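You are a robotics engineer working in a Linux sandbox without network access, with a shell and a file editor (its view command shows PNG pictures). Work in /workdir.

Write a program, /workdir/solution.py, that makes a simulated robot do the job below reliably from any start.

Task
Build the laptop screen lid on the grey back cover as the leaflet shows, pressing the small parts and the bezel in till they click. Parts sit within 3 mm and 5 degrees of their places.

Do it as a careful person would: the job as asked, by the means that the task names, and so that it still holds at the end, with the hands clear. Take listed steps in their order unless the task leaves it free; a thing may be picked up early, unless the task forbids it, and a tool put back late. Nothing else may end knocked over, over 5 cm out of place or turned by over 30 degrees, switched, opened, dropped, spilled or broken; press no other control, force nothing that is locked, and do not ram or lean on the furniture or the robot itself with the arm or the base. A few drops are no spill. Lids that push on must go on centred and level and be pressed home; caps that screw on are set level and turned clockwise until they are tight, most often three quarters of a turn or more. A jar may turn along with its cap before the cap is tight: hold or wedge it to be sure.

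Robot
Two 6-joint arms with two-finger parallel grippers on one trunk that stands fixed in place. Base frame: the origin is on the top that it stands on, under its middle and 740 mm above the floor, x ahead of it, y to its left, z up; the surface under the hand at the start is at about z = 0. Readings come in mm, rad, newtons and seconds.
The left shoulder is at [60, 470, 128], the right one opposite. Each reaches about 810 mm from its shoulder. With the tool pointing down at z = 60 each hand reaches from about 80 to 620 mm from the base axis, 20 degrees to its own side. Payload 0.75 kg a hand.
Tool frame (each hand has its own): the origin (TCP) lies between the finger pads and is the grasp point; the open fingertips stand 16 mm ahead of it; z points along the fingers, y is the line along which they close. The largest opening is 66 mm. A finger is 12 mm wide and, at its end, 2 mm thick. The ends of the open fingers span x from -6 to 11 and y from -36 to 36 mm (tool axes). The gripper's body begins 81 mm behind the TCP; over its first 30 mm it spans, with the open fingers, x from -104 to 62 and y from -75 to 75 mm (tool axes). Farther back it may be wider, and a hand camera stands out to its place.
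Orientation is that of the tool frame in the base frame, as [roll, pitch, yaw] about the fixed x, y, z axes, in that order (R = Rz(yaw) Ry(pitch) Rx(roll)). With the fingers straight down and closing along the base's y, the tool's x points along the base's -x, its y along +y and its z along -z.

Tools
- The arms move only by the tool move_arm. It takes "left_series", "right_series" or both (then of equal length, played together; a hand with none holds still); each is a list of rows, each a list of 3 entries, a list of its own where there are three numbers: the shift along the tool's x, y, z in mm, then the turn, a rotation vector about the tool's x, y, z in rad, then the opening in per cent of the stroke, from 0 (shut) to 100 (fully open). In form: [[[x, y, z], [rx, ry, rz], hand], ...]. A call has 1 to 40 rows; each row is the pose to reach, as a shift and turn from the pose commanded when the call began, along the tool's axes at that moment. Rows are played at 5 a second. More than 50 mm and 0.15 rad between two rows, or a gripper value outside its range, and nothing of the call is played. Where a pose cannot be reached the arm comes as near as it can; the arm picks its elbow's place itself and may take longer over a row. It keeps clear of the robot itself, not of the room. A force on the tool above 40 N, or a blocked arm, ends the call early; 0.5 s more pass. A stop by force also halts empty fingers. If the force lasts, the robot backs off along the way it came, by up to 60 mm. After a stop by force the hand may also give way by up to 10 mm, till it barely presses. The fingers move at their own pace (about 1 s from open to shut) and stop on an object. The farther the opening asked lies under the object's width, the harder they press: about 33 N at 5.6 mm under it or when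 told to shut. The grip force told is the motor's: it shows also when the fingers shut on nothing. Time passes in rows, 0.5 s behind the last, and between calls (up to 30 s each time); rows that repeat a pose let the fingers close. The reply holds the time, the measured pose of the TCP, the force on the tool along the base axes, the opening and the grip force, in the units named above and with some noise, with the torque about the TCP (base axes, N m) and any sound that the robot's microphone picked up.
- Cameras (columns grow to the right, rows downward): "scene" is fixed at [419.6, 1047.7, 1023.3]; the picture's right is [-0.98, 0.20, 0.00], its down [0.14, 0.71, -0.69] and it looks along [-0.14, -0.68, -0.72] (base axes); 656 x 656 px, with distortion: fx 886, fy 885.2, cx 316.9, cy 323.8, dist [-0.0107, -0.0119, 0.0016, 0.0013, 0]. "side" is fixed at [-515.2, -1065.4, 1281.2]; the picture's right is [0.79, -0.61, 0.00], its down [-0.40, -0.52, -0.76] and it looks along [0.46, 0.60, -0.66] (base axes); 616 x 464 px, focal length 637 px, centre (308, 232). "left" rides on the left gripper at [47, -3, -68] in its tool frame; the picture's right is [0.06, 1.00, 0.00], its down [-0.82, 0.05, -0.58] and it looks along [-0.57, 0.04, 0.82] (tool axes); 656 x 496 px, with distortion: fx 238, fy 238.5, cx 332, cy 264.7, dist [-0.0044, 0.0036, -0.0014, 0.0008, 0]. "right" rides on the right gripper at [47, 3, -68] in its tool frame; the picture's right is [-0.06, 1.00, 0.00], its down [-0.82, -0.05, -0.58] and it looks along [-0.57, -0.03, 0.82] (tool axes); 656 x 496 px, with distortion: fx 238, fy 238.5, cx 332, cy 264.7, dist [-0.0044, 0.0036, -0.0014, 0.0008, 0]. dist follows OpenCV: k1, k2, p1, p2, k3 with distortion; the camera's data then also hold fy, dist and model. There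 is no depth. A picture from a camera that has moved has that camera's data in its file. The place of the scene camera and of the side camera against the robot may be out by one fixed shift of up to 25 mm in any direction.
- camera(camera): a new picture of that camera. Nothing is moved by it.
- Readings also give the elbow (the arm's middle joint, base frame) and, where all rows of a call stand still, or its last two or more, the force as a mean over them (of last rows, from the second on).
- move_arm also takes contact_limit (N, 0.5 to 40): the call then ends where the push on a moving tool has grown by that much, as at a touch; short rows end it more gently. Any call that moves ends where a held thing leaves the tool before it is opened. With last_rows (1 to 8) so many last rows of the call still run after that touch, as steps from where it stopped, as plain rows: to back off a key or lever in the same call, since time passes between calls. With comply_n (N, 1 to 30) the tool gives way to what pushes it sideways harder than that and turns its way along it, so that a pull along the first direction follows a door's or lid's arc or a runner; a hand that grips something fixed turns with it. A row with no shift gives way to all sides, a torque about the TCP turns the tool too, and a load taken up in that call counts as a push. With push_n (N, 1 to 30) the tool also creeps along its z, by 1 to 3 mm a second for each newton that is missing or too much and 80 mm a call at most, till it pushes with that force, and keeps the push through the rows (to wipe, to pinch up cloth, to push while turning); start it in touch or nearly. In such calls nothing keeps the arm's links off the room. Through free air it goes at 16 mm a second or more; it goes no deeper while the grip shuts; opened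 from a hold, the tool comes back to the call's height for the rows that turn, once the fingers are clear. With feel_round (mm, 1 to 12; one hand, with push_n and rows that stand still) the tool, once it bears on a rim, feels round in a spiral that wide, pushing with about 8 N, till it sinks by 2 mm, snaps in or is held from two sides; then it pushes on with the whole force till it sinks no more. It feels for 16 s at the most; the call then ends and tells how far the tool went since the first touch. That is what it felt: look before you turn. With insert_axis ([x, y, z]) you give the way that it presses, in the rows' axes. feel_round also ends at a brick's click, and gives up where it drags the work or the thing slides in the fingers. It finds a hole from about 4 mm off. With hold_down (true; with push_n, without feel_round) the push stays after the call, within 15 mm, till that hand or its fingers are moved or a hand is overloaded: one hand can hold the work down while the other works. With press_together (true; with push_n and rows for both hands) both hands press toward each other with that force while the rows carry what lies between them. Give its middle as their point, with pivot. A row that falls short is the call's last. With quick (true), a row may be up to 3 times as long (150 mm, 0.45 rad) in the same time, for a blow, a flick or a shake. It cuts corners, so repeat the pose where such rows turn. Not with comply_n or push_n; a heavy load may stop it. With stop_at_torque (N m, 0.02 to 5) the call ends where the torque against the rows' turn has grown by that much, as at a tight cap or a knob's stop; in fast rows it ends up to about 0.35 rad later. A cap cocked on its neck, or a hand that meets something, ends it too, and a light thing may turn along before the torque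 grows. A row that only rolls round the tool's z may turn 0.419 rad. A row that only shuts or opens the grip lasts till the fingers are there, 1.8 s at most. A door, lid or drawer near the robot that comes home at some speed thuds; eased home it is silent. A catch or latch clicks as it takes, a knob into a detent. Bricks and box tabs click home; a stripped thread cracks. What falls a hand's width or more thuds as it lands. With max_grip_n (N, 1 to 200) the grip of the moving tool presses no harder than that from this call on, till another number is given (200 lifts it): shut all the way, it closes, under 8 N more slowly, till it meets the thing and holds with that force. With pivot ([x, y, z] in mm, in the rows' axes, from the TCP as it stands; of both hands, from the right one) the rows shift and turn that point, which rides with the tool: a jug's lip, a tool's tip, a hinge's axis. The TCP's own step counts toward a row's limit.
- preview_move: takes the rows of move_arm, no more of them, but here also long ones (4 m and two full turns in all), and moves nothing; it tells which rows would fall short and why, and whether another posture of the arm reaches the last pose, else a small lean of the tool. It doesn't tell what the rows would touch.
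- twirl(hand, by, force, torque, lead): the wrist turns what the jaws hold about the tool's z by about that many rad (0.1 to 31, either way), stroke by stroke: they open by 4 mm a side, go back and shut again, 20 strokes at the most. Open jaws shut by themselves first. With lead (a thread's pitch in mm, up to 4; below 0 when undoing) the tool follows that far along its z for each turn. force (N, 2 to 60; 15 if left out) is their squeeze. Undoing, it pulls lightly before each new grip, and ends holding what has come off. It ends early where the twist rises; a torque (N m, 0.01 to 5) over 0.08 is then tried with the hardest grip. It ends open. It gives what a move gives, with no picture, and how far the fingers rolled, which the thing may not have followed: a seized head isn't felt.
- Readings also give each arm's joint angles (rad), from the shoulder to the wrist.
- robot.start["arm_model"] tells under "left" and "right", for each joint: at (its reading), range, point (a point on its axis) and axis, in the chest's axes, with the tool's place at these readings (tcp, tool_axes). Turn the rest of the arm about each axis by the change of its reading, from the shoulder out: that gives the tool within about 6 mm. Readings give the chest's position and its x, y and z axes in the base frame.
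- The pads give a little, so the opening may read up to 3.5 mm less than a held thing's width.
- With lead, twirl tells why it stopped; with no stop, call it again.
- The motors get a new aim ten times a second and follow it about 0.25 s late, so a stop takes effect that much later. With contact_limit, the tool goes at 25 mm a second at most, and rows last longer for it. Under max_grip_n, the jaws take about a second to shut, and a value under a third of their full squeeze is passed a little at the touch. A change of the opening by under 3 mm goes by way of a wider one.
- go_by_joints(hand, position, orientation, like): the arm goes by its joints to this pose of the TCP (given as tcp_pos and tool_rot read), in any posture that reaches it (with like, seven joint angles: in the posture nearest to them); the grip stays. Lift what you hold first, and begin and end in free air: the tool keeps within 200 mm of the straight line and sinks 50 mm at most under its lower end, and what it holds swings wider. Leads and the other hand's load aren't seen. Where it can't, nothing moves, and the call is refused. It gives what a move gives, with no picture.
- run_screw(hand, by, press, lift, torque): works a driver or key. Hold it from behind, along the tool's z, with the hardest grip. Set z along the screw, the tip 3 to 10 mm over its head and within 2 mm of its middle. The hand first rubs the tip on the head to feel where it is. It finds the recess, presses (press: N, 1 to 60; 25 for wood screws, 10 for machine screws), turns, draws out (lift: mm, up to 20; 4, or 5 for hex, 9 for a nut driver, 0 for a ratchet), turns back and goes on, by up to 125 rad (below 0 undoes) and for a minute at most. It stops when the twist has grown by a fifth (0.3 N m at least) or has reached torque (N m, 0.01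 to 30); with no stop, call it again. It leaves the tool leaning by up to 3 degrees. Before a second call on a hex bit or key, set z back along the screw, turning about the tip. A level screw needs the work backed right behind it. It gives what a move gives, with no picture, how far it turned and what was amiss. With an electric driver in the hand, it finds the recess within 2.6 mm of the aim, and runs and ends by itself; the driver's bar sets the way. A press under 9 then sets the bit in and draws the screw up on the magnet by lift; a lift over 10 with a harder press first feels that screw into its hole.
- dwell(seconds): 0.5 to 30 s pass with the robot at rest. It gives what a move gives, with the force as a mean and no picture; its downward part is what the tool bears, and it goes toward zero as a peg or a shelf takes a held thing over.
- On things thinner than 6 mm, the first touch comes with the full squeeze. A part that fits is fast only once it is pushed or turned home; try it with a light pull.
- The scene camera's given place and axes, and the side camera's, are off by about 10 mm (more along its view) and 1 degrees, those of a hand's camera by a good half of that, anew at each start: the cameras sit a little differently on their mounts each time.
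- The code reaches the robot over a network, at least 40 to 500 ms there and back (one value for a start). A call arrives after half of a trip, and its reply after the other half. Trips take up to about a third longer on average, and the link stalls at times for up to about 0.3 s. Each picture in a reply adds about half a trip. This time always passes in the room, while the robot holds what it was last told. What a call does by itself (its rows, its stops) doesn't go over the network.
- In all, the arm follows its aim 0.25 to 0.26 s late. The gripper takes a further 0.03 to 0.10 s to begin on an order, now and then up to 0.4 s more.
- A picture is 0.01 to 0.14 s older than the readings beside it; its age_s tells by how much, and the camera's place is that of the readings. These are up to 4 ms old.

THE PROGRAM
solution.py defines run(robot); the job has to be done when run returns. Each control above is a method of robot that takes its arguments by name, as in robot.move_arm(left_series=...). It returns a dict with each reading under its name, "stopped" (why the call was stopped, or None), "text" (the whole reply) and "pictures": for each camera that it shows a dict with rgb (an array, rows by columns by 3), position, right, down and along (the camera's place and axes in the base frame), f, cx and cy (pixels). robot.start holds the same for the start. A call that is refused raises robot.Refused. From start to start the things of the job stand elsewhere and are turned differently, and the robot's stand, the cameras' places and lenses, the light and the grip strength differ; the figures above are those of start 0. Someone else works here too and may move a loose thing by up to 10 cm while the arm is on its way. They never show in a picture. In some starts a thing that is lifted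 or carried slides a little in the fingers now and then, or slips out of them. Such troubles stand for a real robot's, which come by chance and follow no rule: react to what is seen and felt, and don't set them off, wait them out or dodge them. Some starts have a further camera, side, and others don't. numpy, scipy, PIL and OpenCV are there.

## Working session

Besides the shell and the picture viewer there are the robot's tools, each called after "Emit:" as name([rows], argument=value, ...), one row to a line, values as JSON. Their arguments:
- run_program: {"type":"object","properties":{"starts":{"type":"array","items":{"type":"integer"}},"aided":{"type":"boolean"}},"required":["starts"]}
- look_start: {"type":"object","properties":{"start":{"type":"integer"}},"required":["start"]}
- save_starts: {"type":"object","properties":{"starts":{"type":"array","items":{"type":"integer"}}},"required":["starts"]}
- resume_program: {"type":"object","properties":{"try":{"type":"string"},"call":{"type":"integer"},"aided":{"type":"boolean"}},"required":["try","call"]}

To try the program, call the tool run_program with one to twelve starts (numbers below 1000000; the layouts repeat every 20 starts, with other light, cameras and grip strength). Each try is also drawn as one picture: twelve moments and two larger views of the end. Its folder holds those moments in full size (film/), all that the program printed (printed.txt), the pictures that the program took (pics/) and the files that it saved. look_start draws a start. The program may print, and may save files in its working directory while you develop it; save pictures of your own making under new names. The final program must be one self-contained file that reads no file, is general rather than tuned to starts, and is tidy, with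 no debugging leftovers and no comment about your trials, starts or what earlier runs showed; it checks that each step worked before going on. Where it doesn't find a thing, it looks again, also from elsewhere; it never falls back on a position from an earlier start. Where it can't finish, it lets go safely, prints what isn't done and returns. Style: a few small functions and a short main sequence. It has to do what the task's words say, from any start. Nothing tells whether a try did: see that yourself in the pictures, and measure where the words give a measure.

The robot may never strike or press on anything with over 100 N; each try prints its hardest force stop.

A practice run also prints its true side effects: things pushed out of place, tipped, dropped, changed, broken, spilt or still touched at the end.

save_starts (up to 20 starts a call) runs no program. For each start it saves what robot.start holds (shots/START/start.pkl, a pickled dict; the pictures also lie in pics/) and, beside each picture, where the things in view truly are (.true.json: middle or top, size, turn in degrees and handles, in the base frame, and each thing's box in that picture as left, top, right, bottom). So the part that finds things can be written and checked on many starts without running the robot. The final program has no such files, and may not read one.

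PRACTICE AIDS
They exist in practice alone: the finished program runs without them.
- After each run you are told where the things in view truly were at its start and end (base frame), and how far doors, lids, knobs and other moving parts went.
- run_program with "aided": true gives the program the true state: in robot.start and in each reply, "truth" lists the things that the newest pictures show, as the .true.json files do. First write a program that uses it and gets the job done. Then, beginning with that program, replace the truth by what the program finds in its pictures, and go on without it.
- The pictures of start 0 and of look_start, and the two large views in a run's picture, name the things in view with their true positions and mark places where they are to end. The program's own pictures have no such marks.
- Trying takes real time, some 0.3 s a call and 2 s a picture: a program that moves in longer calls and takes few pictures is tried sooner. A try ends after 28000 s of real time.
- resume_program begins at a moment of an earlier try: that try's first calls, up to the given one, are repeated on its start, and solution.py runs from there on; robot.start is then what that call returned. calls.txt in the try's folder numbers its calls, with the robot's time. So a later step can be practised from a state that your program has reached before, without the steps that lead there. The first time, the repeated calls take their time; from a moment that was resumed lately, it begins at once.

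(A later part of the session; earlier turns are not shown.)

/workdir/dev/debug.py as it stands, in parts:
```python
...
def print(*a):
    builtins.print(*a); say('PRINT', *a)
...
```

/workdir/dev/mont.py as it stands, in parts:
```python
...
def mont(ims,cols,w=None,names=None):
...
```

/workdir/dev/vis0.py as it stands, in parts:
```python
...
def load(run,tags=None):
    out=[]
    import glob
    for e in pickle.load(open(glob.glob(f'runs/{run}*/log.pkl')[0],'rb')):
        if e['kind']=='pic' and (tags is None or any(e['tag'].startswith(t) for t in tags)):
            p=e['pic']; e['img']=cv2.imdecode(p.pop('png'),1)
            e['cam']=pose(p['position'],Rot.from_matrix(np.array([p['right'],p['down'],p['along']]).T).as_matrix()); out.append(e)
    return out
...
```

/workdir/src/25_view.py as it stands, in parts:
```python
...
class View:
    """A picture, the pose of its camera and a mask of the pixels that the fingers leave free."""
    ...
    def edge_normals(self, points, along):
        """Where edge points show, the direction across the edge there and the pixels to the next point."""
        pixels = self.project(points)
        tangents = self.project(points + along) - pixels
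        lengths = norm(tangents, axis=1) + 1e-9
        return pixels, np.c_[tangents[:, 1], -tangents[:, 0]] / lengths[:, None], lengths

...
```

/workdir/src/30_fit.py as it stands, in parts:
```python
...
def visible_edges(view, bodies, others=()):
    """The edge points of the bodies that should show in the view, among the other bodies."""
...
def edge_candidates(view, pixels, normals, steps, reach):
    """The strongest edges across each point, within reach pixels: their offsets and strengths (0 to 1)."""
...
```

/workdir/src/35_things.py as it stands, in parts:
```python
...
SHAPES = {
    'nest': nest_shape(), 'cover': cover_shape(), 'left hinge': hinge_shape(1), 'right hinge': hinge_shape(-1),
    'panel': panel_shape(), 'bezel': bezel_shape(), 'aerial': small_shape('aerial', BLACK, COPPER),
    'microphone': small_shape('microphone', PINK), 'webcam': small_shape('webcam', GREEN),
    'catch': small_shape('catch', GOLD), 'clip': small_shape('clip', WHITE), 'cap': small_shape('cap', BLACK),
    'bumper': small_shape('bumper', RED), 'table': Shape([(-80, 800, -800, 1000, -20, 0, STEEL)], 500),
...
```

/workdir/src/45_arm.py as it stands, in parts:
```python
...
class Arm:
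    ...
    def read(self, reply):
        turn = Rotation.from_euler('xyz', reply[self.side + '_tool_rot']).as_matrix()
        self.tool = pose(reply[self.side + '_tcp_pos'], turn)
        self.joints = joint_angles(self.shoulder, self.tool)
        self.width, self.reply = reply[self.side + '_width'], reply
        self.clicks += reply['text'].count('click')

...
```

```bash
cd /workdir && cat > dev/o.sh <<'E'
#!/bin/bash
sed -E "s/(left|right) joints allow a turn about the tool's z of: \[[^]]*\]( \| )?//g; s/stops so far: [0-9]+, the hardest at [0-9]+ N( \| )?//; s/\(the readings are from after the stop\); the commanded pose is now the measured one//" "$1" | grep -vE 'TEXT *$'
E
chmod +x dev/o.sh; dev/o.sh runs/010_start8/out.txt | grep -vE '\] (fix|cal|miss|measure|width|at grasp)' | cut -c1-210 | tail -n +20
```

```text
[148 277s]   TEXT heard: snap | 
[148 277s] press 10 [ 0.3 -1.1  0.4  1.4  0.6  1. ] [-4.8, 4.0, 18.6] 7.8
[149 279s] press 16 [ 0.3 -1.1  0.4  1.4  0.7  1. ] [-0.4, 0.6, 32.5] 7.8
[150 281s]   TEXT heard: pop | stopped in row 7 (left hand): the force on the tool passed its limit at 45 N 
[150 281s] TROUBLE the left arm was stopped: stopped in row 7 (left hand): the force on the tool passed its limit at 45 N 
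[152 285s] ===== aerial right [ 0.   0.   2.6  0.   0.  90. ] [454.2 -85.3  11.6   0.    0.   90. ]
[168 309s] TRUTH [(array([92., 84., 12.]), -90.0, 0, [9.0, 15.0]), (array([-245., -176.,   38.]), 159.0, 0, [35.0, 41.0]), (array([ 0.,  0., 11.]), -90.0, 0, [6.0, 16.0])]
[196 344s] press 4 [-0.3  1.1  0.8  0.6 -0.1 -1.2] [-2.9, -3.9, 10.7] 7.8
[197 346s]   TEXT heard: snap | 
[197 346s] press 10 [-0.2  1.2  0.5  0.8 -0.4 -1.3] [2.5, 2.1, 21.2] 7.8
[198 348s] press 16 [ 0.   1.4  0.5  0.8 -0.2 -1.3] [-2.5, -2.4, 32.3] 7.8
[199 351s]   TEXT heard: pop | stopped in row 7 (right hand): the force on the tool passed its limit at 41 N 
[199 351s] TROUBLE the right arm was stopped: stopped in row 7 (right hand): the force on the tool passed its limit at 41 N 
[201 354s] ===== no plan microphone
[201 354s] ===== webcam right [  0.    0.    3.3   0.   10.  -90. ] [454.2   0.   12.3   0.   10.  -90. ]
[216 374s] TRUTH [(array([-150.,   47.,   36.]), 95.0, 0, [32.0, 39.0]), (array([ 0.,  0., 11.]), -90.0, 0, [6.0, 16.0])]
[267 440s] press 4 [-1.   1.7  0.8 -0.  -0.5  0.2] [-5.5, -5.1, 7.9] 7.9
[268 442s]   TEXT heard: snap | 
[268 442s] press 10 [-1.   1.8  0.6 -0.1 -0.3  0.3] [-0.7, -1.5, 20.1] 7.9
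[269 444s] press 16 [-1.   2.3  0.7 -0.3 -0.1  0.4] [-1.0, -1.7, 31.5] 7.9
[270 446s]   TEXT heard: pop | stopped in row 8 (right hand): the force on the tool passed its limit at 40 N 
[270 446s] TROUBLE the right arm was stopped: stopped in row 8 (right hand): the force on the tool passed its limit at 40 N 
[272 450s] ===== catch right [  0.    0.    2.6   0.    0.  -90. ] [454.2 -46.1  11.6   0.    0.  -90. ]
[284 471s] TRUTH [(array([  60., -201.,   40.]), 154.0, 1, [37.0, 44.0]), (array([ 1.,  0., 11.]), -90.0, 0, [6.0, 16.0])]
[306 506s]   TEXT heard: snap | 
[306 506s] press 4 [ 0.2  0.1 -0.3  0.1  0.6  0.6] [2.3, 2.9, 11.3] 7.8
[307 508s] press 10 [ 0.4  0.5 -0.6  0.2  0.5  0.6] [2.1, 2.2, 21.1] 7.8
[308 510s] press 16 [ 0.2  0.4 -0.8  0.3  0.5  0.6] [2.5, 2.9, 31.8] 7.8
[309 513s]   TEXT heard: pop | stopped in row 8 (right hand): the force on the tool passed its limit at 40 N 
[309 513s] TROUBLE the right arm was stopped: stopped in row 8 (right hand): the force on the tool passed its limit at 40 N 
[311 517s] ===== clip left [ 0.   0.   3.6  0.   0.  90. ] [274.4  55.   12.6   0.    0.   90. ]
[329 543s] TRUTH [(array([-216.,   32.,   38.]), -123.0, 1, [35.0, 42.0]), (array([ -22., -246.,    3.]), -93.0, 0, [0.0, 7.0]), (array([ 1.,  0., 11.]), -90.0, 0, [6.0, 16.0])]
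[340 558s]   TEXT heard: snap | 
[340 558s] press 4 [ 0.  -1.  -0.7  0.8 -0.2 -0.2] [-0.6, 0.8, 9.7] 10.8
[341 560s] press 10 [-0.  -1.1 -0.8  0.9 -0.1 -0.2] [-1.0, 3.7, 19.8] 10.8
[342 562s] press 16 [ 0.1 -1.2 -1.4  1.  -0.1 -0.2] [-1.9, 3.1, 28.3] 10.8
[343 564s] press 24 [ 0.1 -1.3 -1.6  1.4  0.2 -0.1] [-4.6, 7.7, 38.2] 10.8
[344 566s] relaxed [-0.6 -0.9 -1.5  1.6  0.3 -0.1] [-0.9, 1.8, -1.7]
[345 566s] TRUTH [(array([-89.,  55.,  12.]), -90.0, 1, [9.0, 16.0]), (array([ -22., -246.,    3.]), -93.0, 0, [0.0, 7.0]), (array([ 0.,  0., 11.]), -90.0, 0, [6.0, 16.0])]
[348 569s] TRUTH [(array([-88.,  55.,  12.]), -90.0, 0, [9.0, 16.0]), (array([ -22., -246.,    3.]), -93.0, 0, [0.0, 7.0]), (array([ 0.,  0., 11.]), -90.0, 0, [6.0, 16.0])]
[348 569s] ===== clip right [ 0.   0.   3.6  0.   0.  90. ] [274.4 -55.   12.6   0.    0.   90. ]
[363 592s] TRUTH [(array([-88.,  55.,  12.]), -90.0, 0, [9.0, 16.0]), (array([ -24., -246.,   37.]), -94.0, 1, [34.0, 41.0]), (array([ 0.,  0., 11.]), -90.0, 0, [6.0, 16.0])]
[378 612s]   TEXT heard: snap | 
[378 612s] press 4 [-0.4 -0.1 -0.5 -0.6  0.1 -0. ] [-1.8, -2.3, 9.7] 10.8
[379 614s] press 10 [-0.5 -0.  -0.5 -0.8  0.1  0.1] [-2.5, -3.9, 19.1] 10.8
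[380 616s] press 16 [-0.6 -0.7 -0.6 -1.3  0.3  0.1] [-4.0, -6.6, 28.3] 10.8
[381 618s]   TEXT stopped in row 7 (right hand): the force on the tool passed its limit at 40 N 
[381 618s] TROUBLE the right arm was stopped: stopped in row 7 (right hand): the force on the tool passed its limit at 40 N 
[383 622s] ===== panel left [ 3.  85.3  7.   0.   0.   0. ] [369.   85.3  17.2   0.    0.    0. ]
[387 631s]   TEXT stopped in row 8 (left hand): the force on the tool passed its limit at 48 N 
[387 631s] TROUBLE the left arm was stopped: stopped in row 8 (left hand): the force on the tool passed its limit at 48 N 
[389 634s] ===== bezel right [-86.    0.    5.5   0.    0.  -90. ] [277.    0.   13.8   0.    0.  -90. ]
[405 653s] TRUTH [(array([  14., -380.,   49.]), -2.0, 2, [41.0, 57.0])]
[426 682s] press 4 [ 0.1  0.3  1.6  0.1 -0.2  0.1] [-2.6, -4.4, 10.0] 31.5
[427 684s]   TEXT heard: snap | 
[427 684s] press 10 [ 0.   0.6  1.2  0.  -0.1  0.1] [-1.6, -4.7, 19.2] 31.5
[428 686s] press 16 [-0.   0.5 -0.4 -0.1  0.  -0. ] [-2.6, -3.2, 27.2] 31.5
[429 688s] press 24 [-0.3  0.7 -4.2 -0.3  0.3 -0. ] [-0.5, 0.2, 35.1] 31.5
[430 689s]   TEXT heard: snap | 
[430 689s] relaxed [-0.1  0.4 -4.1 -0.4  0.3 -0.1] [2.9, 2.4, 1.6]
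[431 689s] TRUTH [(array([ 0.,  5., 16.]), -90.0, 1, [9.0, 23.0]), (array([ 1.,  0., 11.]), -90.0, 0, [6.0, 16.0])]
[434 692s] TRUTH [(array([ 0.,  5., 16.]), -90.0, 1, [9.0, 22.0]), (array([ 1.,  0., 11.]), -90.0, 0, [6.0, 16.0])]
[434 692s] ===== cap left [ 0.   0.   4.6  0.   0.  90. ] [254.  112.2  16.1   0.    0.   90. ]
[445 710s] TRUTH [(array([ 65., 211.,  35.]), -112.0, 0, [31.0, 39.0]), (array([ -18., -335.,    4.]), -149.0, 0, [0.0, 8.0]), (array([ 1.,  0., 11.]), -90.0, 0, [6.0, 16.0])]
[462 731s] press 4 [ 1.2 -2.3  4.7 -1.1 -0.1  0.1] [-3.2, 4.6, 17.6] 12.0
[463 733s] press 10 [ 1.2 -2.5  4.7 -1.1 -0.1  0. ] [-1.1, 0.8, 18.1] 12.0
[464 735s] press 16 [ 0.7 -2.2  2.2 -0.7  0.2  0. ] [-2.4, 4.3, 26.9] 12.0
[465 738s]   TEXT stopped in row 7 (left hand): the force on the tool passed its limit at 40 N 
[465 738s] TROUBLE the left arm was stopped: stopped in row 7 (left hand): the force on the tool passed its limit at 40 N 
[466 739s]   TEXT heard: pop | 
[467 741s] ===== cap right [ 0.   0.   4.6  0.   0.  90. ] [ 254.  -112.2   16.1    0.     0.    90. ]
[483 763s] TRUTH [(array([-108.,  109.,   19.]), -94.0, 15, [12.0, 27.0]), (array([ -17., -335.,   39.]), -149.0, 0, [35.0, 42.0])]
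[499 785s]   TEXT heard: snap | 
[499 785s] press 4 [-1.6  0.9 -0.1 -0.3 -0.5  0.1] [-1.7, -0.9, 8.0] 11.8
[500 787s]   TEXT heard: pop | 
[500 787s] press 10 [-2.3  0.9 -1.9 -0.4 -0.4  0.2] [-1.9, -1.2, 15.8] 12.0
[501 789s] press 16 [-2.4  1.2 -3.  -0.6 -0.4  0.2] [-3.1, -3.2, 26.9] 11.8
[502 791s] press 24 [-2.7  1.4 -4.7 -1.  -0.4  0.4] [-1.6, -3.6, 35.7] 12.4
[503 792s] relaxed [-1.9  1.2 -4.1 -1.  -0.5  0.5] [-1.3, -1.7, 3.3]
[504 792s] TRUTH [(array([-108.,  109.,   19.]), -94.0, 15, [12.0, 26.0]), (array([-110., -111.,   15.]), -90.0, 4, [11.0, 19.0]), (array([ 1.,  0., 11.]), -90.0, 0, [6.0, 16.0])]
[505 793s]   TEXT heard: pop | 
[507 795s] TRUTH [(array([-112.,  110.,   19.]), -84.0, 14, [12.0, 26.0]), (array([-110., -112.,   18.]), -88.0, 1, [13.0, 22.0]), (array([ 1.,  0., 11.]), -90.0, 0, [6.0, 16.0])]
[507 795s] ===== bumper left [ 0.   0.   4.6  0.   0.  90. ] [453.  126.   16.6   0.    0.   90. ]
[523 819s] TRUTH [(array([-88., 210.,  39.]), -147.0, 1, [35.0, 42.0]), (array([ -58., -187.,    4.]), 164.0, 0, [0.0, 8.0]), (array([ 1.,  0., 11.]), -90.0, 0, [6.0, 16.0])]
[530 830s] press 4 [ 1.6 -1.3  5.3  0.1  0.2 -0.3] [-0.7, 1.3, 12.7] 5.8
[531 832s] press 10 [ 2.7 -2.2  4.9 -0.   0.1 -0.3] [-1.9, 2.3, 17.8] 5.8
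[532 834s] press 16 [ 3.1 -2.6  4.4  0.1  0.2 -0.3] [-3.3, 3.4, 26.5] 5.8
[533 837s]   TEXT stopped in row 7 (left hand): the force on the tool passed its limit at 40 N 
[533 837s] TROUBLE the left arm was stopped: stopped in row 7 (left hand): the force on the tool passed its limit at 40 N 
[535 840s] ===== bumper right [ 0.   0.   4.6  0.   0.  90. ] [ 453.  -126.    16.6    0.     0.    90. ]
[546 858s] TRUTH [(array([ 91., 123.,  22.]), -89.0, 1, [18.0, 26.0]), (array([ -59., -186.,   40.]), 163.0, 1, [36.0, 44.0]), (array([ 0.,  0., 11.]), -90.0, 0, [6.0, 16.0])]
[561 879s] press 4 [ 1.6  1.3  5.8  0.9  0.5 -0.1] [-2.0, -3.0, 13.1] 5.8
[562 881s] press 10 [ 2.9  2.9  5.6  1.   0.4 -0.1] [-0.7, 0.7, 19.9] 5.8
[563 883s] press 16 [ 3.4  3.3  3.3  1.   0.6 -0.2] [-1.9, -1.6, 25.1] 6.0
[564 885s] press 24 [ 3.1  3.3  1.6  0.8  0.8 -0.2] [-4.1, -5.0, 35.4] 5.8
[565 886s] relaxed [ 3.4  3.2  2.4  0.7  0.8 -0.1] [-0.7, -1.9, 2.7]
[566 886s] TRUTH [(array([ 92., 124.,  23.]), -89.0, 3, [19.0, 27.0]), (array([  92., -122.,   22.]), -91.0, 2, [18.0, 26.0]), (array([ 0.,  0., 11.]), -90.0, 0, [6.0, 16.0])]
[569 890s] TRUTH [(array([ 92., 124.,  22.]), -90.0, 1, [18.0, 26.0]), (array([  91., -122.,   24.]), -92.0, 1, [20.0, 28.0]), (array([ 0.,  1., 11.]), -90.0, 0, [6.0, 16.0])]
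[569 890s] real 1195.4716272354126 cpu 21.363468548
```

View /workdir/runs/010_start8/film.png

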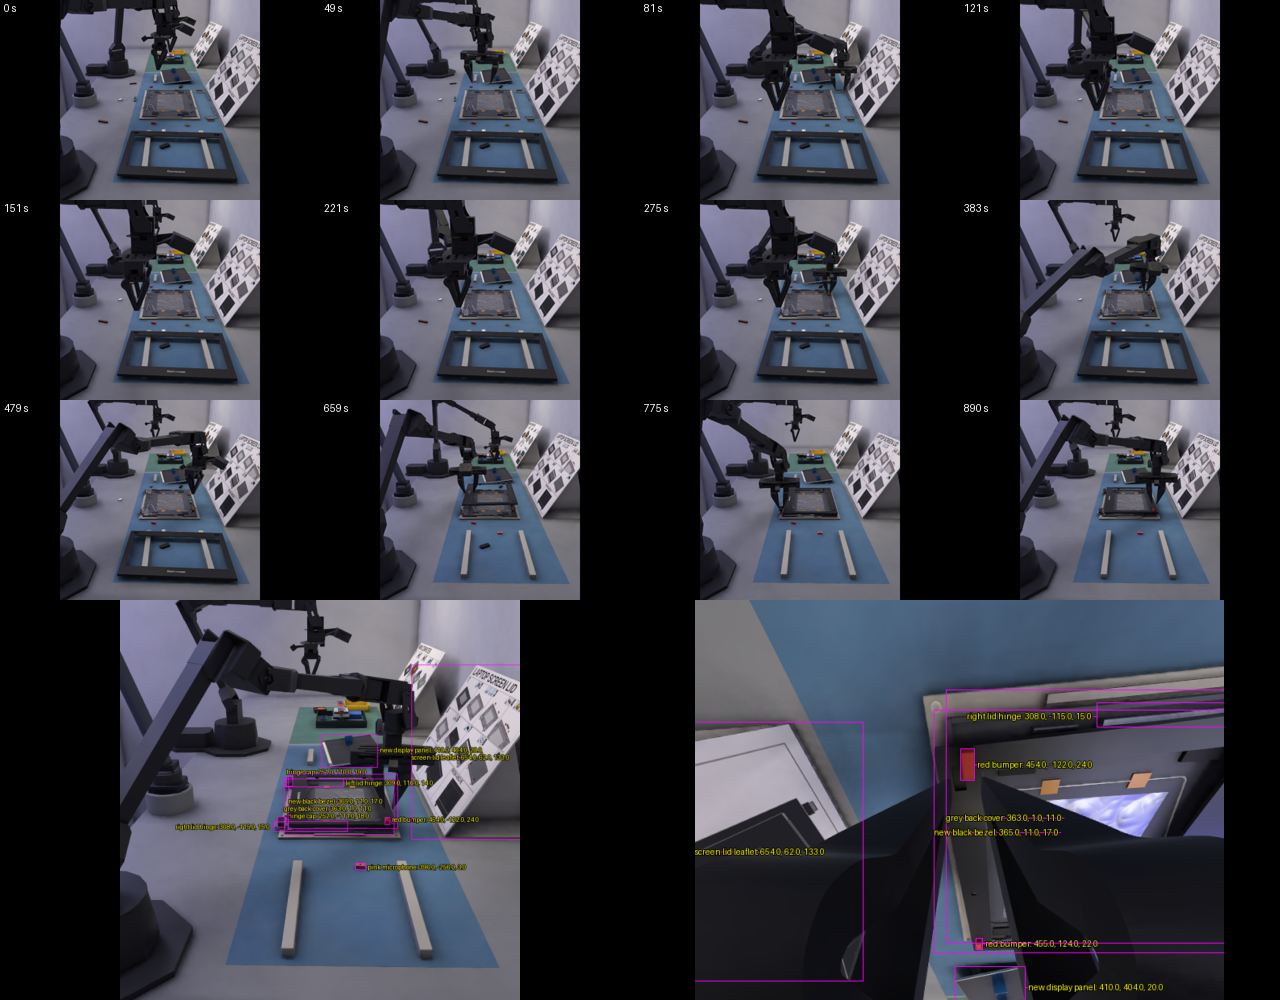

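```bash
cd /workdir && dev/o.sh runs/010_start8/out.txt | awk -F'[][ ]' '$2>=383 && $2<=434' | cut -c1-210; tail -12 runs/010_start2/out.txt | cut -c1-200; cat dev/lib.py dev/vis0.py dev/mont.py
```

```text
[383 622s] ===== panel left [ 3.  85.3  7.   0.   0.   0. ] [369.   85.3  17.2   0.    0.    0. ]
[386 628s] measure panel 0.49 [ 6.1  2.5 -5.3  2.3 -5.8  0.3] [ 46.1 398.5   3.7   1.8  -6.    5.2]
[387 631s]   TEXT stopped in row 8 (left hand): the force on the tool passed its limit at 48 N 
[387 631s] TROUBLE the left arm was stopped: stopped in row 8 (left hand): the force on the tool passed its limit at 48 N 
[389 634s] ===== bezel right [-86.    0.    5.5   0.    0.  -90. ] [277.    0.   13.8   0.    0.  -90. ]
[391 636s] measure bezel 0.8 [ 2.5 -0.5 -1.5  1.1  0.7 -0.5] [  16.5 -382.5    8.     0.7   -1.1   87.5]
[402 649s] measure bezel 0.82 [ 0.1  0.   0.1  0.1 -0.2  0. ] [  16.6 -382.5    8.1    0.6   -1.2   87.6]
[402 649s] at grasp [ 0.3 -0.4  0.3 -0.1 -0.3  0. ] bias [  4.2   6.1   1.3 -18.3   1.3  18.7]
[403 651s] width 31.5 33.1
[405 653s] TRUTH [(array([  14., -380.,   49.]), -2.0, 2, [41.0, 57.0])]
[405 653s] width 31.5 force [-1.6, 0.2, -1.1]
[405 653s] measure bezel 0.9 [ 0.2  0.1 -0.2  0.1  0.1  0. ] [  17.1 -381.1   43.1    0.9   -1.4   87.7]
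[407 659s] fix 0.7 [-0.2 -0.6 -1.3 -0.1 -0.1  0.1] local [-0.2 -0.5 -1.2 -0.1 -0.1  0. ]
[407 659s] measure bezel 0.82 [ 0.1 -1.   1.5 -2.7 -0.9 -0.4] [ 2.2 -1.9 42.7 -2.7 -2.  -0.8]
[407 659s] miss [ -1.4   3.7 -24.7   3.6   1.5   0.8]
[419 673s] fix 0.7 [ 0.1 -0.5 -0.2  0.  -0.1 -0.1] local [-0.  -0.9 -1.3 -0.  -0.2 -0. ]
[419 673s] measure bezel 0.73 [ 0.   0.   0.2  0.  -0.1  0. ] [ 1.5  3.4 19.4  1.  -1.2 -0.1]
[419 673s] miss [-0.6 -1.6 -1.4 -0.1  0.8  0.1]
[425 679s] fix 0.7 [-0.  -0.2  0.   0.   0.1 -0. ] local [-0.1 -1.1 -1.3 -0.  -0.2 -0. ]
[425 679s] measure bezel 0.73 [ 0.   0.   0.1  0.  -0.   0. ] [ 0.7  1.4 17.7  0.9 -0.7  0. ]
[425 679s] miss [ 0.1  0.4  0.3 -0.   0.2 -0. ]
[426 682s] press 4 [ 0.1  0.3  1.6  0.1 -0.2  0.1] [-2.6, -4.4, 10.0] 31.5
[427 684s]   TEXT heard: snap | 
[427 684s] press 10 [ 0.   0.6  1.2  0.  -0.1  0.1] [-1.6, -4.7, 19.2] 31.5
[428 686s] press 16 [-0.   0.5 -0.4 -0.1  0.  -0. ] [-2.6, -3.2, 27.2] 31.5
[429 688s] press 24 [-0.3  0.7 -4.2 -0.3  0.3 -0. ] [-0.5, 0.2, 35.1] 31.5
[430 689s]   TEXT heard: snap | 
[430 689s] relaxed [-0.1  0.4 -4.1 -0.4  0.3 -0.1] [2.9, 2.4, 1.6]
[431 689s] fix 0.72 [0.1 0.1 0.2 0.1 0.3 0.1] local [ 0.  -1.1 -1.1  0.1  0.1  0.1]
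[431 689s] measure bezel 0.6 [ 0.1  0.3  0.4 -0.5  0.3  0.1] [ 0.1  0.3  8.7 -0.5  0.3  0.1]
[431 689s] TRUTH [(array([ 0.,  5., 16.]), -90.0, 1, [9.0, 23.0]), (array([ 1.,  0., 11.]), -90.0, 0, [6.0, 16.0])]
[434 692s] fix 0.79 [-0.4 -0.3 -0.2 -0.1 -0.3  0.1] local [-0.4 -1.3 -1.4 -0.  -0.2  0.1]
[434 692s] measure bezel 0.44 [-0.5  0.4 -1.1  1.6  3.9 -0. ] [-0.5  0.4  7.2  1.6  3.9  0. ]
[434 692s] TRUTH [(array([ 0.,  5., 16.]), -90.0, 1, [9.0, 22.0]), (array([ 1.,  0., 11.]), -90.0, 0, [6.0, 16.0])]
[434 692s] ===== cap left [ 0.   0.   4.6  0.   0.  90. ] [254.  112.2  16.1   0.    0.   90. ]
                                                        ~~~~~~~^^^^^^^^^^^^^^^^^^^^^^^^^^^^^
  File "solution.py", line 583, in glide
    self.follow(self.line(self.tips(), goal), pace)
    ~~~~~~~~~~~^^^^^^^^^^^^^^^^^^^^^^^^^^^^^^^^^^^^
  File "solution.py", line 574, in follow
    self.play(aims + [aims[-1], self.aim(path[-1])])
    ~~~~~~~~~^^^^^^^^^^^^^^^^^^^^^^^^^^^^^^^^^^^^^^^
  File "solution.py", line 550, in play
    raise Trouble(f'the {self.side} arm was stopped: {self.reply["stopped"] or "out of reach"}')
<run_path>.Trouble: the right arm was stopped: stopped in row 7 (right hand): the force on the tool passed its limit at 40 N (the readings are from after the stop); the commanded pose is now the measu

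[196 374s] real 404.5116605758667 cpu 13.398500011
import sys,itertools,collections,glob,time; sys.path.insert(0,'dev')
from scipy.spatial.transform import Rotation
from vis0 import *
import edge0
for f in ('10_geometry','25_view','30_fit'): exec(compile(open(f'src/{f}.py').read(),f,'exec'))
def HView(img,cam,free=None):
    v=View(dict(rgb=img,f=238,fy=238.5,cx=332,cy=264.7,dist=DIST),cam)
    if free is not None: v.free=free.astype('u1')
    return v
def overlay(v,bodies,others=(),k=2,res=0):
    P,D,W,w,_=bodies if isinstance(bodies,Edges) else visible_edges(v,bodies,others);u,n,_=v.edge_normals(P,D)
    im=cv2.resize(v.rgb,None,fx=k,fy=k,interpolation=cv2.INTER_CUBIC)
    o,st=edge_candidates(v,u,n,W,3);j=(st*np.exp(-o*o/4)).argmax(1)
    for i,a in enumerate(u):
        p=(a*k+(k-1)/2); good=st[i,j[i]]>.3
        if res and good: cv2.line(im,tuple(p.round().astype(int)),tuple((p+n[i]*o[i,j[i]]*res).round().astype(int)),(255,0,0),1)
        if 0<=p[0]<im.shape[1]-1 and 0<=p[1]<im.shape[0]-1: im[int(round(p[1])),int(round(p[0]))]=(0,255,0) if good else (255,255,0)
    return im
def mosaic(views,b,z,s,k=9):
    "views: (img,cam,mask); per-pixel median of the k closest, most overhead views"
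    X,Y=np.meshgrid(np.arange(b[1],b[0],-1/s),np.arange(b[3],b[2],-1/s),indexing='ij');I=[];Q=[]
    for img,cam,m in views:
        uv=proj(cam,np.stack([X,Y,X*0+z],-1)).astype('f4');I.append(cv2.remap(img,uv,None,cv2.INTER_CUBIC));ok_=cv2.remap(m.astype('u1'),uv,None,cv2.INTER_NEAREST)
        h=cam[2,3]-z;d=np.hypot(X-cam[0,3],Y-cam[1,3]);Q.append(np.where(ok_>0,h+1.5*d,9999).astype('f2'))
    o=np.argsort(np.array(Q),0)[:k];return np.median(np.take_along_axis(np.array(I),o[...,None],0),0).astype('u1')
import json
def loadpics(d,cams=('left','right')):
    out=[]
    for f in sorted(glob.glob(d+'/pics/*.png')):
        side=f[:-4].split('_')[-1]
        if side in cams:
            p=json.load(open(f[:-4]+'.json'));out.append(dict(side=side,name=f.split('/')[-1][:-4],img=cv2.imread(f)[:,:,::-1].copy(),cam=pose(p['position'],Rot.from_matrix(np.array([p['right'],p['down'],p['along']]).T).as_matrix())))
    return out
import sys; sys.path.insert(0,'dev')
from base1 import *
from mont import mont
from scipy.ndimage import map_coordinates
K=np.array([[238,0,332],[0,238.5,264.7],[0,0,1]]);DIST=np.array([-0.0044,0.0036,-0.0014,0.0008,0])
def load(run,tags=None):
    out=[]
    import glob
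    for e in pickle.load(open(glob.glob(f'runs/{run}*/log.pkl')[0],'rb')):
        if e['kind']=='pic' and (tags is None or any(e['tag'].startswith(t) for t in tags)):
            p=e['pic']; e['img']=cv2.imdecode(p.pop('png'),1)
            e['cam']=pose(p['position'],Rot.from_matrix(np.array([p['right'],p['down'],p['along']]).T).as_matrix()); out.append(e)
    return out
def proj(cam,P):
    c=(np.asarray(P,float)-cam[:3,3])@cam[:3,:3]; z=np.maximum(c[...,2],1e-3)
    x=np.clip(c[...,0]/z,-3,3);y=np.clip(c[...,1]/z,-3,3);r=x*x+y*y;k=1+DIST[0]*r+DIST[1]*r*r
    return np.stack([238*(x*k+2*DIST[2]*x*y+DIST[3]*(r+2*x*x))+332,238.5*(y*k+DIST[2]*(r+2*y*y)+2*DIST[3]*x*y)+264.7],-1)
def rays(cam,uv):
    n=cv2.undistortPoints(np.asarray(uv,float).reshape(-1,1,2),K,DIST)[:,0]
    return np.c_[n,np.ones(len(n))]@cam[:3,:3].T
def hit(cam,uv,z):
    d=rays(cam,uv); return cam[:3,3]+d*((z-cam[2,3])/d[:,2])[:,None]
def rect(img,cam,x0,x1,y0,y1,z,s):
    "top view: up=+x, left=+y"
    X,Y=np.meshgrid(np.arange(x1,x0,-1/s),np.arange(y1,y0,-1/s),indexing='ij')
    uv=proj(cam,np.stack([X,Y,X*0+z],-1)).astype('f4')
    return cv2.remap(img,uv[...,0],uv[...,1],cv2.INTER_CUBIC)
def grid(im,x0,x1,y0,y1,s,step=20):
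    im=im.copy()
    for x in range(int(np.ceil(x0/step)*step),int(x1),step):
        r=int(round((x1-x)*s)); cv2.putText(im,str(x),(0,r+4),0,.4,(255,255,0),1)
        for y in range(int(np.ceil(y0/step)*step),int(y1),step):
            c=int(round((y1-y)*s)); cv2.circle(im,(c,r),1,(0,255,0),-1); cv2.putText(im,str(y),(c-10,10),0,.4,(255,255,0),1)
    return im
def wr(n,im): cv2.imwrite(f'view/{n}.png',np.ascontiguousarray(im[:,:,::-1]))
import sys,cv2,numpy as np
def mont(ims,cols,w=None,names=None):
    out=[]
    for i,im in enumerate(ims):
        if w: im=cv2.resize(im,(w,int(im.shape[0]*w/im.shape[1])),interpolation=cv2.INTER_AREA if w<im.shape[1] else cv2.INTER_CUBIC)
        im=im.copy()
        if names: cv2.putText(im,names[i],(3,14),0,.5,(0,255,255),1)
        out.append(im)
    H=max(i.shape[0] for i in out);W=max(i.shape[1] for i in out)
    out=[cv2.copyMakeBorder(i,0,H-i.shape[0],0,W-i.shape[1],0) for i in out]
    while len(out)%cols: out.append(out[0]*0)
    return np.vstack([np.hstack(out[i:i+cols]) for i in range(0,len(out),cols)])
if __name__=='__main__':
    o,cols,w=sys.argv[1],int(sys.argv[2]),int(sys.argv[3]); fs=sys.argv[4:]
    cv2.imwrite(o,mont([cv2.imread(f) for f in fs],cols,w,[f.split('/')[-1][:-4] for f in fs]))
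```

```bash
cd /workdir
cat > dev/S.py <<'E'
import glob,pickle,json,sys,time,os
for _f in sorted(glob.glob('/workdir/src/*.py')): exec(compile(open(_f).read(),_f,'exec'))
sys.path.insert(0,'/workdir/dev')
from mont import mont
np.set_printoptions(suppress=True,precision=1,linewidth=200)
def show(d): return np.array2string(np.r_[d[:3], np.degrees(d[3:])], precision=1)
def showp(T): return show(np.r_[T[:3, 3], Rotation.from_matrix(T[:3, :3]).as_euler('xyz')])
def wr(n,im): cv2.imwrite(f'/workdir/view/{n}.png',np.ascontiguousarray(im[:,:,::-1]))
def rundir(r): return glob.glob(f'/workdir/runs/{r}')[0]
def picture(run,n):
    f=glob.glob(f'{rundir(run)}/pics/{n:03d}_*.png')[0]; p=json.load(open(f[:-4]+'.json')); p['rgb']=cv2.imread(f)[:,:,::-1].copy(); return p
def fits(run):
    out=[];f=open(rundir(run)+'/fits.pkl','rb')
    while True:
        try: out.append(pickle.load(f))
        except EOFError: return out
def view_of(run,e):
    v=View(picture(run,e['n']),e['camera']); v.free=cv2.imdecode(e['free'],0); v.n=e['n']; return v
def bodies_of(e): return [(SHAPES[k],T) for k,T in e['bodies'] if k in SHAPES]
def overlay(v,bodies,others=(),k=2,im=None,col=(0,255,0)):
    P,D,W,w,_=visible_edges(v,bodies,others)
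    if im is None: im=cv2.resize(v.rgb,None,fx=k,fy=k,interpolation=cv2.INTER_CUBIC)
    if not len(P): return im
    u,n,_=v.edge_normals(P,D)
    o,st=edge_candidates(v,u,n,W,3);j=(st*np.exp(-o*o/4)).argmax(1)
    for i,a in enumerate(u):
        p=(a*k+(k-1)/2); good=st[i,j[i]]*np.exp(-.5*(o[i,j[i]]/1.2)**2)>.3
        if 0<=p[0]<im.shape[1]-1 and 0<=p[1]<im.shape[0]-1: im[int(round(p[1])),int(round(p[0]))]=col if good else (255,0,0)
    return im
def bright(im,g=.7): return (255*(im/255.)**g).astype('u1')
E
cat > dev/v.py <<'E'
"usage: v.py run cols scale crop(x0,y0,x1,y1|-) n n ... (negative n: no overlay)"
from S import *
run,cols,k,crop=sys.argv[1],int(sys.argv[2]),float(sys.argv[3]),sys.argv[4];F=fits(run);ims=[];names=[]
for n in map(int,sys.argv[5:]):
    im=bright(cv2.resize(picture(run,abs(n))['rgb'],None,fx=k,fy=k,interpolation=cv2.INTER_CUBIC));es=[e for e in F if e['n']==n]
    for e in es:
        b=bodies_of(e)
        if b: im=overlay(view_of(run,e),b,sum([bodies_of(o) for o in es if o['label']!=e['label']],[]),k,im,(0,255,255) if e['label']=='fix' else (0,255,0))
    if crop!='-': c=[int(int(a)*k) for a in crop.split(',')];im=im[c[1]:c[3],c[0]:c[2]]
    ims.append(im);names.append(f'{abs(n)} '+','.join(e['label'] for e in es))
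wr('v',mont(ims,cols,None,names))
E
python3 dev/v.py 010_start8 2 1.2 - 386 405 425 434 -507 -569 && echo ok
```

```text
Traceback (most recent call last):
  File "/workdir/dev/v.py", line 5, in <module>
    im=bright(cv2.resize(picture(run,abs(n))['rgb'],None,fx=k,fy=k,interpolation=cv2.INTER_CUBIC));es=[e for e in F if e['n']==n]
                         ~~~~~~~^^^^^^^^^^^^
  File "/workdir/dev/S.py", line 11, in picture
    f=glob.glob(f'{rundir(run)}/pics/{n:03d}_*.png')[0]; p=json.load(open(f[:-4]+'.json')); p['rgb']=cv2.imread(f)[:,:,::-1].copy(); return p
      ~~~~~~~~~~~~~~~~~~~~~~~~~~~~~~~~~~~~~~~~~~~~~~^^^
IndexError: list index out of range
```

View /workdir/view/v.png

```text
The path /workdir/view/v.png does not exist. Please provide a valid path.
```

```bash
cd /workdir && ls runs/010_start8/pics | grep png | tr '\n' ' '; head -12 runs/010_start8/calls.txt | cut -c1-150; python3 -c "
import sys; sys.path.insert(0,'dev')
from S import *
print([e['n'] for e in fits('010_start8')])"
```

```text
000_left.png 000_right.png 000_scene.png 000_side.png 007_left.png 010_left.png 013_left.png 015_left.png 018_left.png 022_right.png 025_right.png 028_right.png 030_right.png 033_right.png 037_left.png 042_left.png 053_left.png 058_left.png 065_left.png 076_left.png 083_left.png 095_right.png 102_right.png 105_right.png 109_right.png 119_right.png 130_left.png 143_left.png 147_left.png 151_left.png 164_left.png 175_left.png 186_right.png 196_right.png 200_right.png 202_right.png 215_right.png 217_right.png 224_right.png 229_right.png 237_right.png 244_right.png 251_right.png 255_right.png 267_right.png 279_right.png 290_right.png 302_right.png 313_right.png 320_right.png 323_right.png 327_right.png 339_right.png 345_right.png 355_left.png 366_left.png 371_left.png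 373_left.png 381_left.png 388_left.png 391_left.png 394_right.png 402_right.png 407_right.png 409_right.png 421_right.png 431_left.png 436_right.png 447_right.png 450_right.png 453_right.png 465_right.png 471_right.png 477_right.png 480_right.png 484_left.png 488_left.png 492_left.png 494_left.png 506_left.png 508_left.png 518_right.png 526_right.png 531_right.png 533_right.png 544_right.png 547_right.png 553_right.png 556_right.png 559_left.png 566_left.png 573_left.png 575_left.png 579_left.png 588_right.png 591_right.png 596_right.png 599_right.png 604_right.png 609_right.png 611_right.png 617_right.png 620_right.png 1 0.8 s go_by_joints
2 1.6 s go_by_joints
3 4.6 s move_arm
4 8.0 s move_arm
5 11.8 s move_arm
6 11.8 s camera
7 15.7 s move_arm
8 15.8 s camera
9 21.3 s move_arm
10 21.4 s camera
11 25.0 s move_arm
12 25.1 s camera
[28, 32, 41, 44, 44, 50, 50, 60, 60, 66, 66, 75, 81, 84, 87, 87, 96, 96, 105, 117, 120, 123, 123, 135, 135, 146, 146, 155, 165, 168, 170, 170, 182, 182, 184, 184, 191, 191, 195, 195, 203, 209, 216, 219, 219, 231, 231, 242, 242, 253, 253, 264, 264, 274, 281, 284, 287, 287, 299, 299, 305, 305, 314, 324, 329, 331, 331, 339, 339, 345, 345, 348, 348, 351, 359, 363, 365, 365, 377, 377, 386, 391, 402, 405, 407, 407, 419, 419, 425, 425, 431, 431, 434, 434, 437, 441, 445, 447, 447, 459, 459, 461, 461, 470, 478, 483, 485, 485, 495, 495, 498, 498, 504, 504, 507, 507, 510, 517, 523, 525, 525, 529, 529, 538, 541, 546, 548, 548, 553, 553, 558, 558, 560, 560, 566, 566, 569, 569]
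```

```bash
cd /workdir && python3 - <<'E'
s=open('dev/S.py').read()
s=s.replace("""    f=glob.glob(f'{rundir(run)}/pics/{n:03d}_*.png')[0]; p=""","""    cams=[int(l.split()[0]) for l in open(rundir(run)+'/calls.txt') if l.strip().endswith('camera')]
    fs=sorted((f for f in glob.glob(f'{rundir(run)}/pics/*.png') if not os.path.basename(f).startswith('000')),key=lambda f:int(os.path.basename(f).split('_')[0]))
    assert len(fs)<=len(cams),(len(fs),len(cams))
    f=fs[cams.index(n)]; p=""")
open('dev/S.py','w').write(s)
E
python3 dev/v.py 010_start8 2 1.2 - 386 405 425 434 -507 -569 && echo ok
```

```text
ok
```

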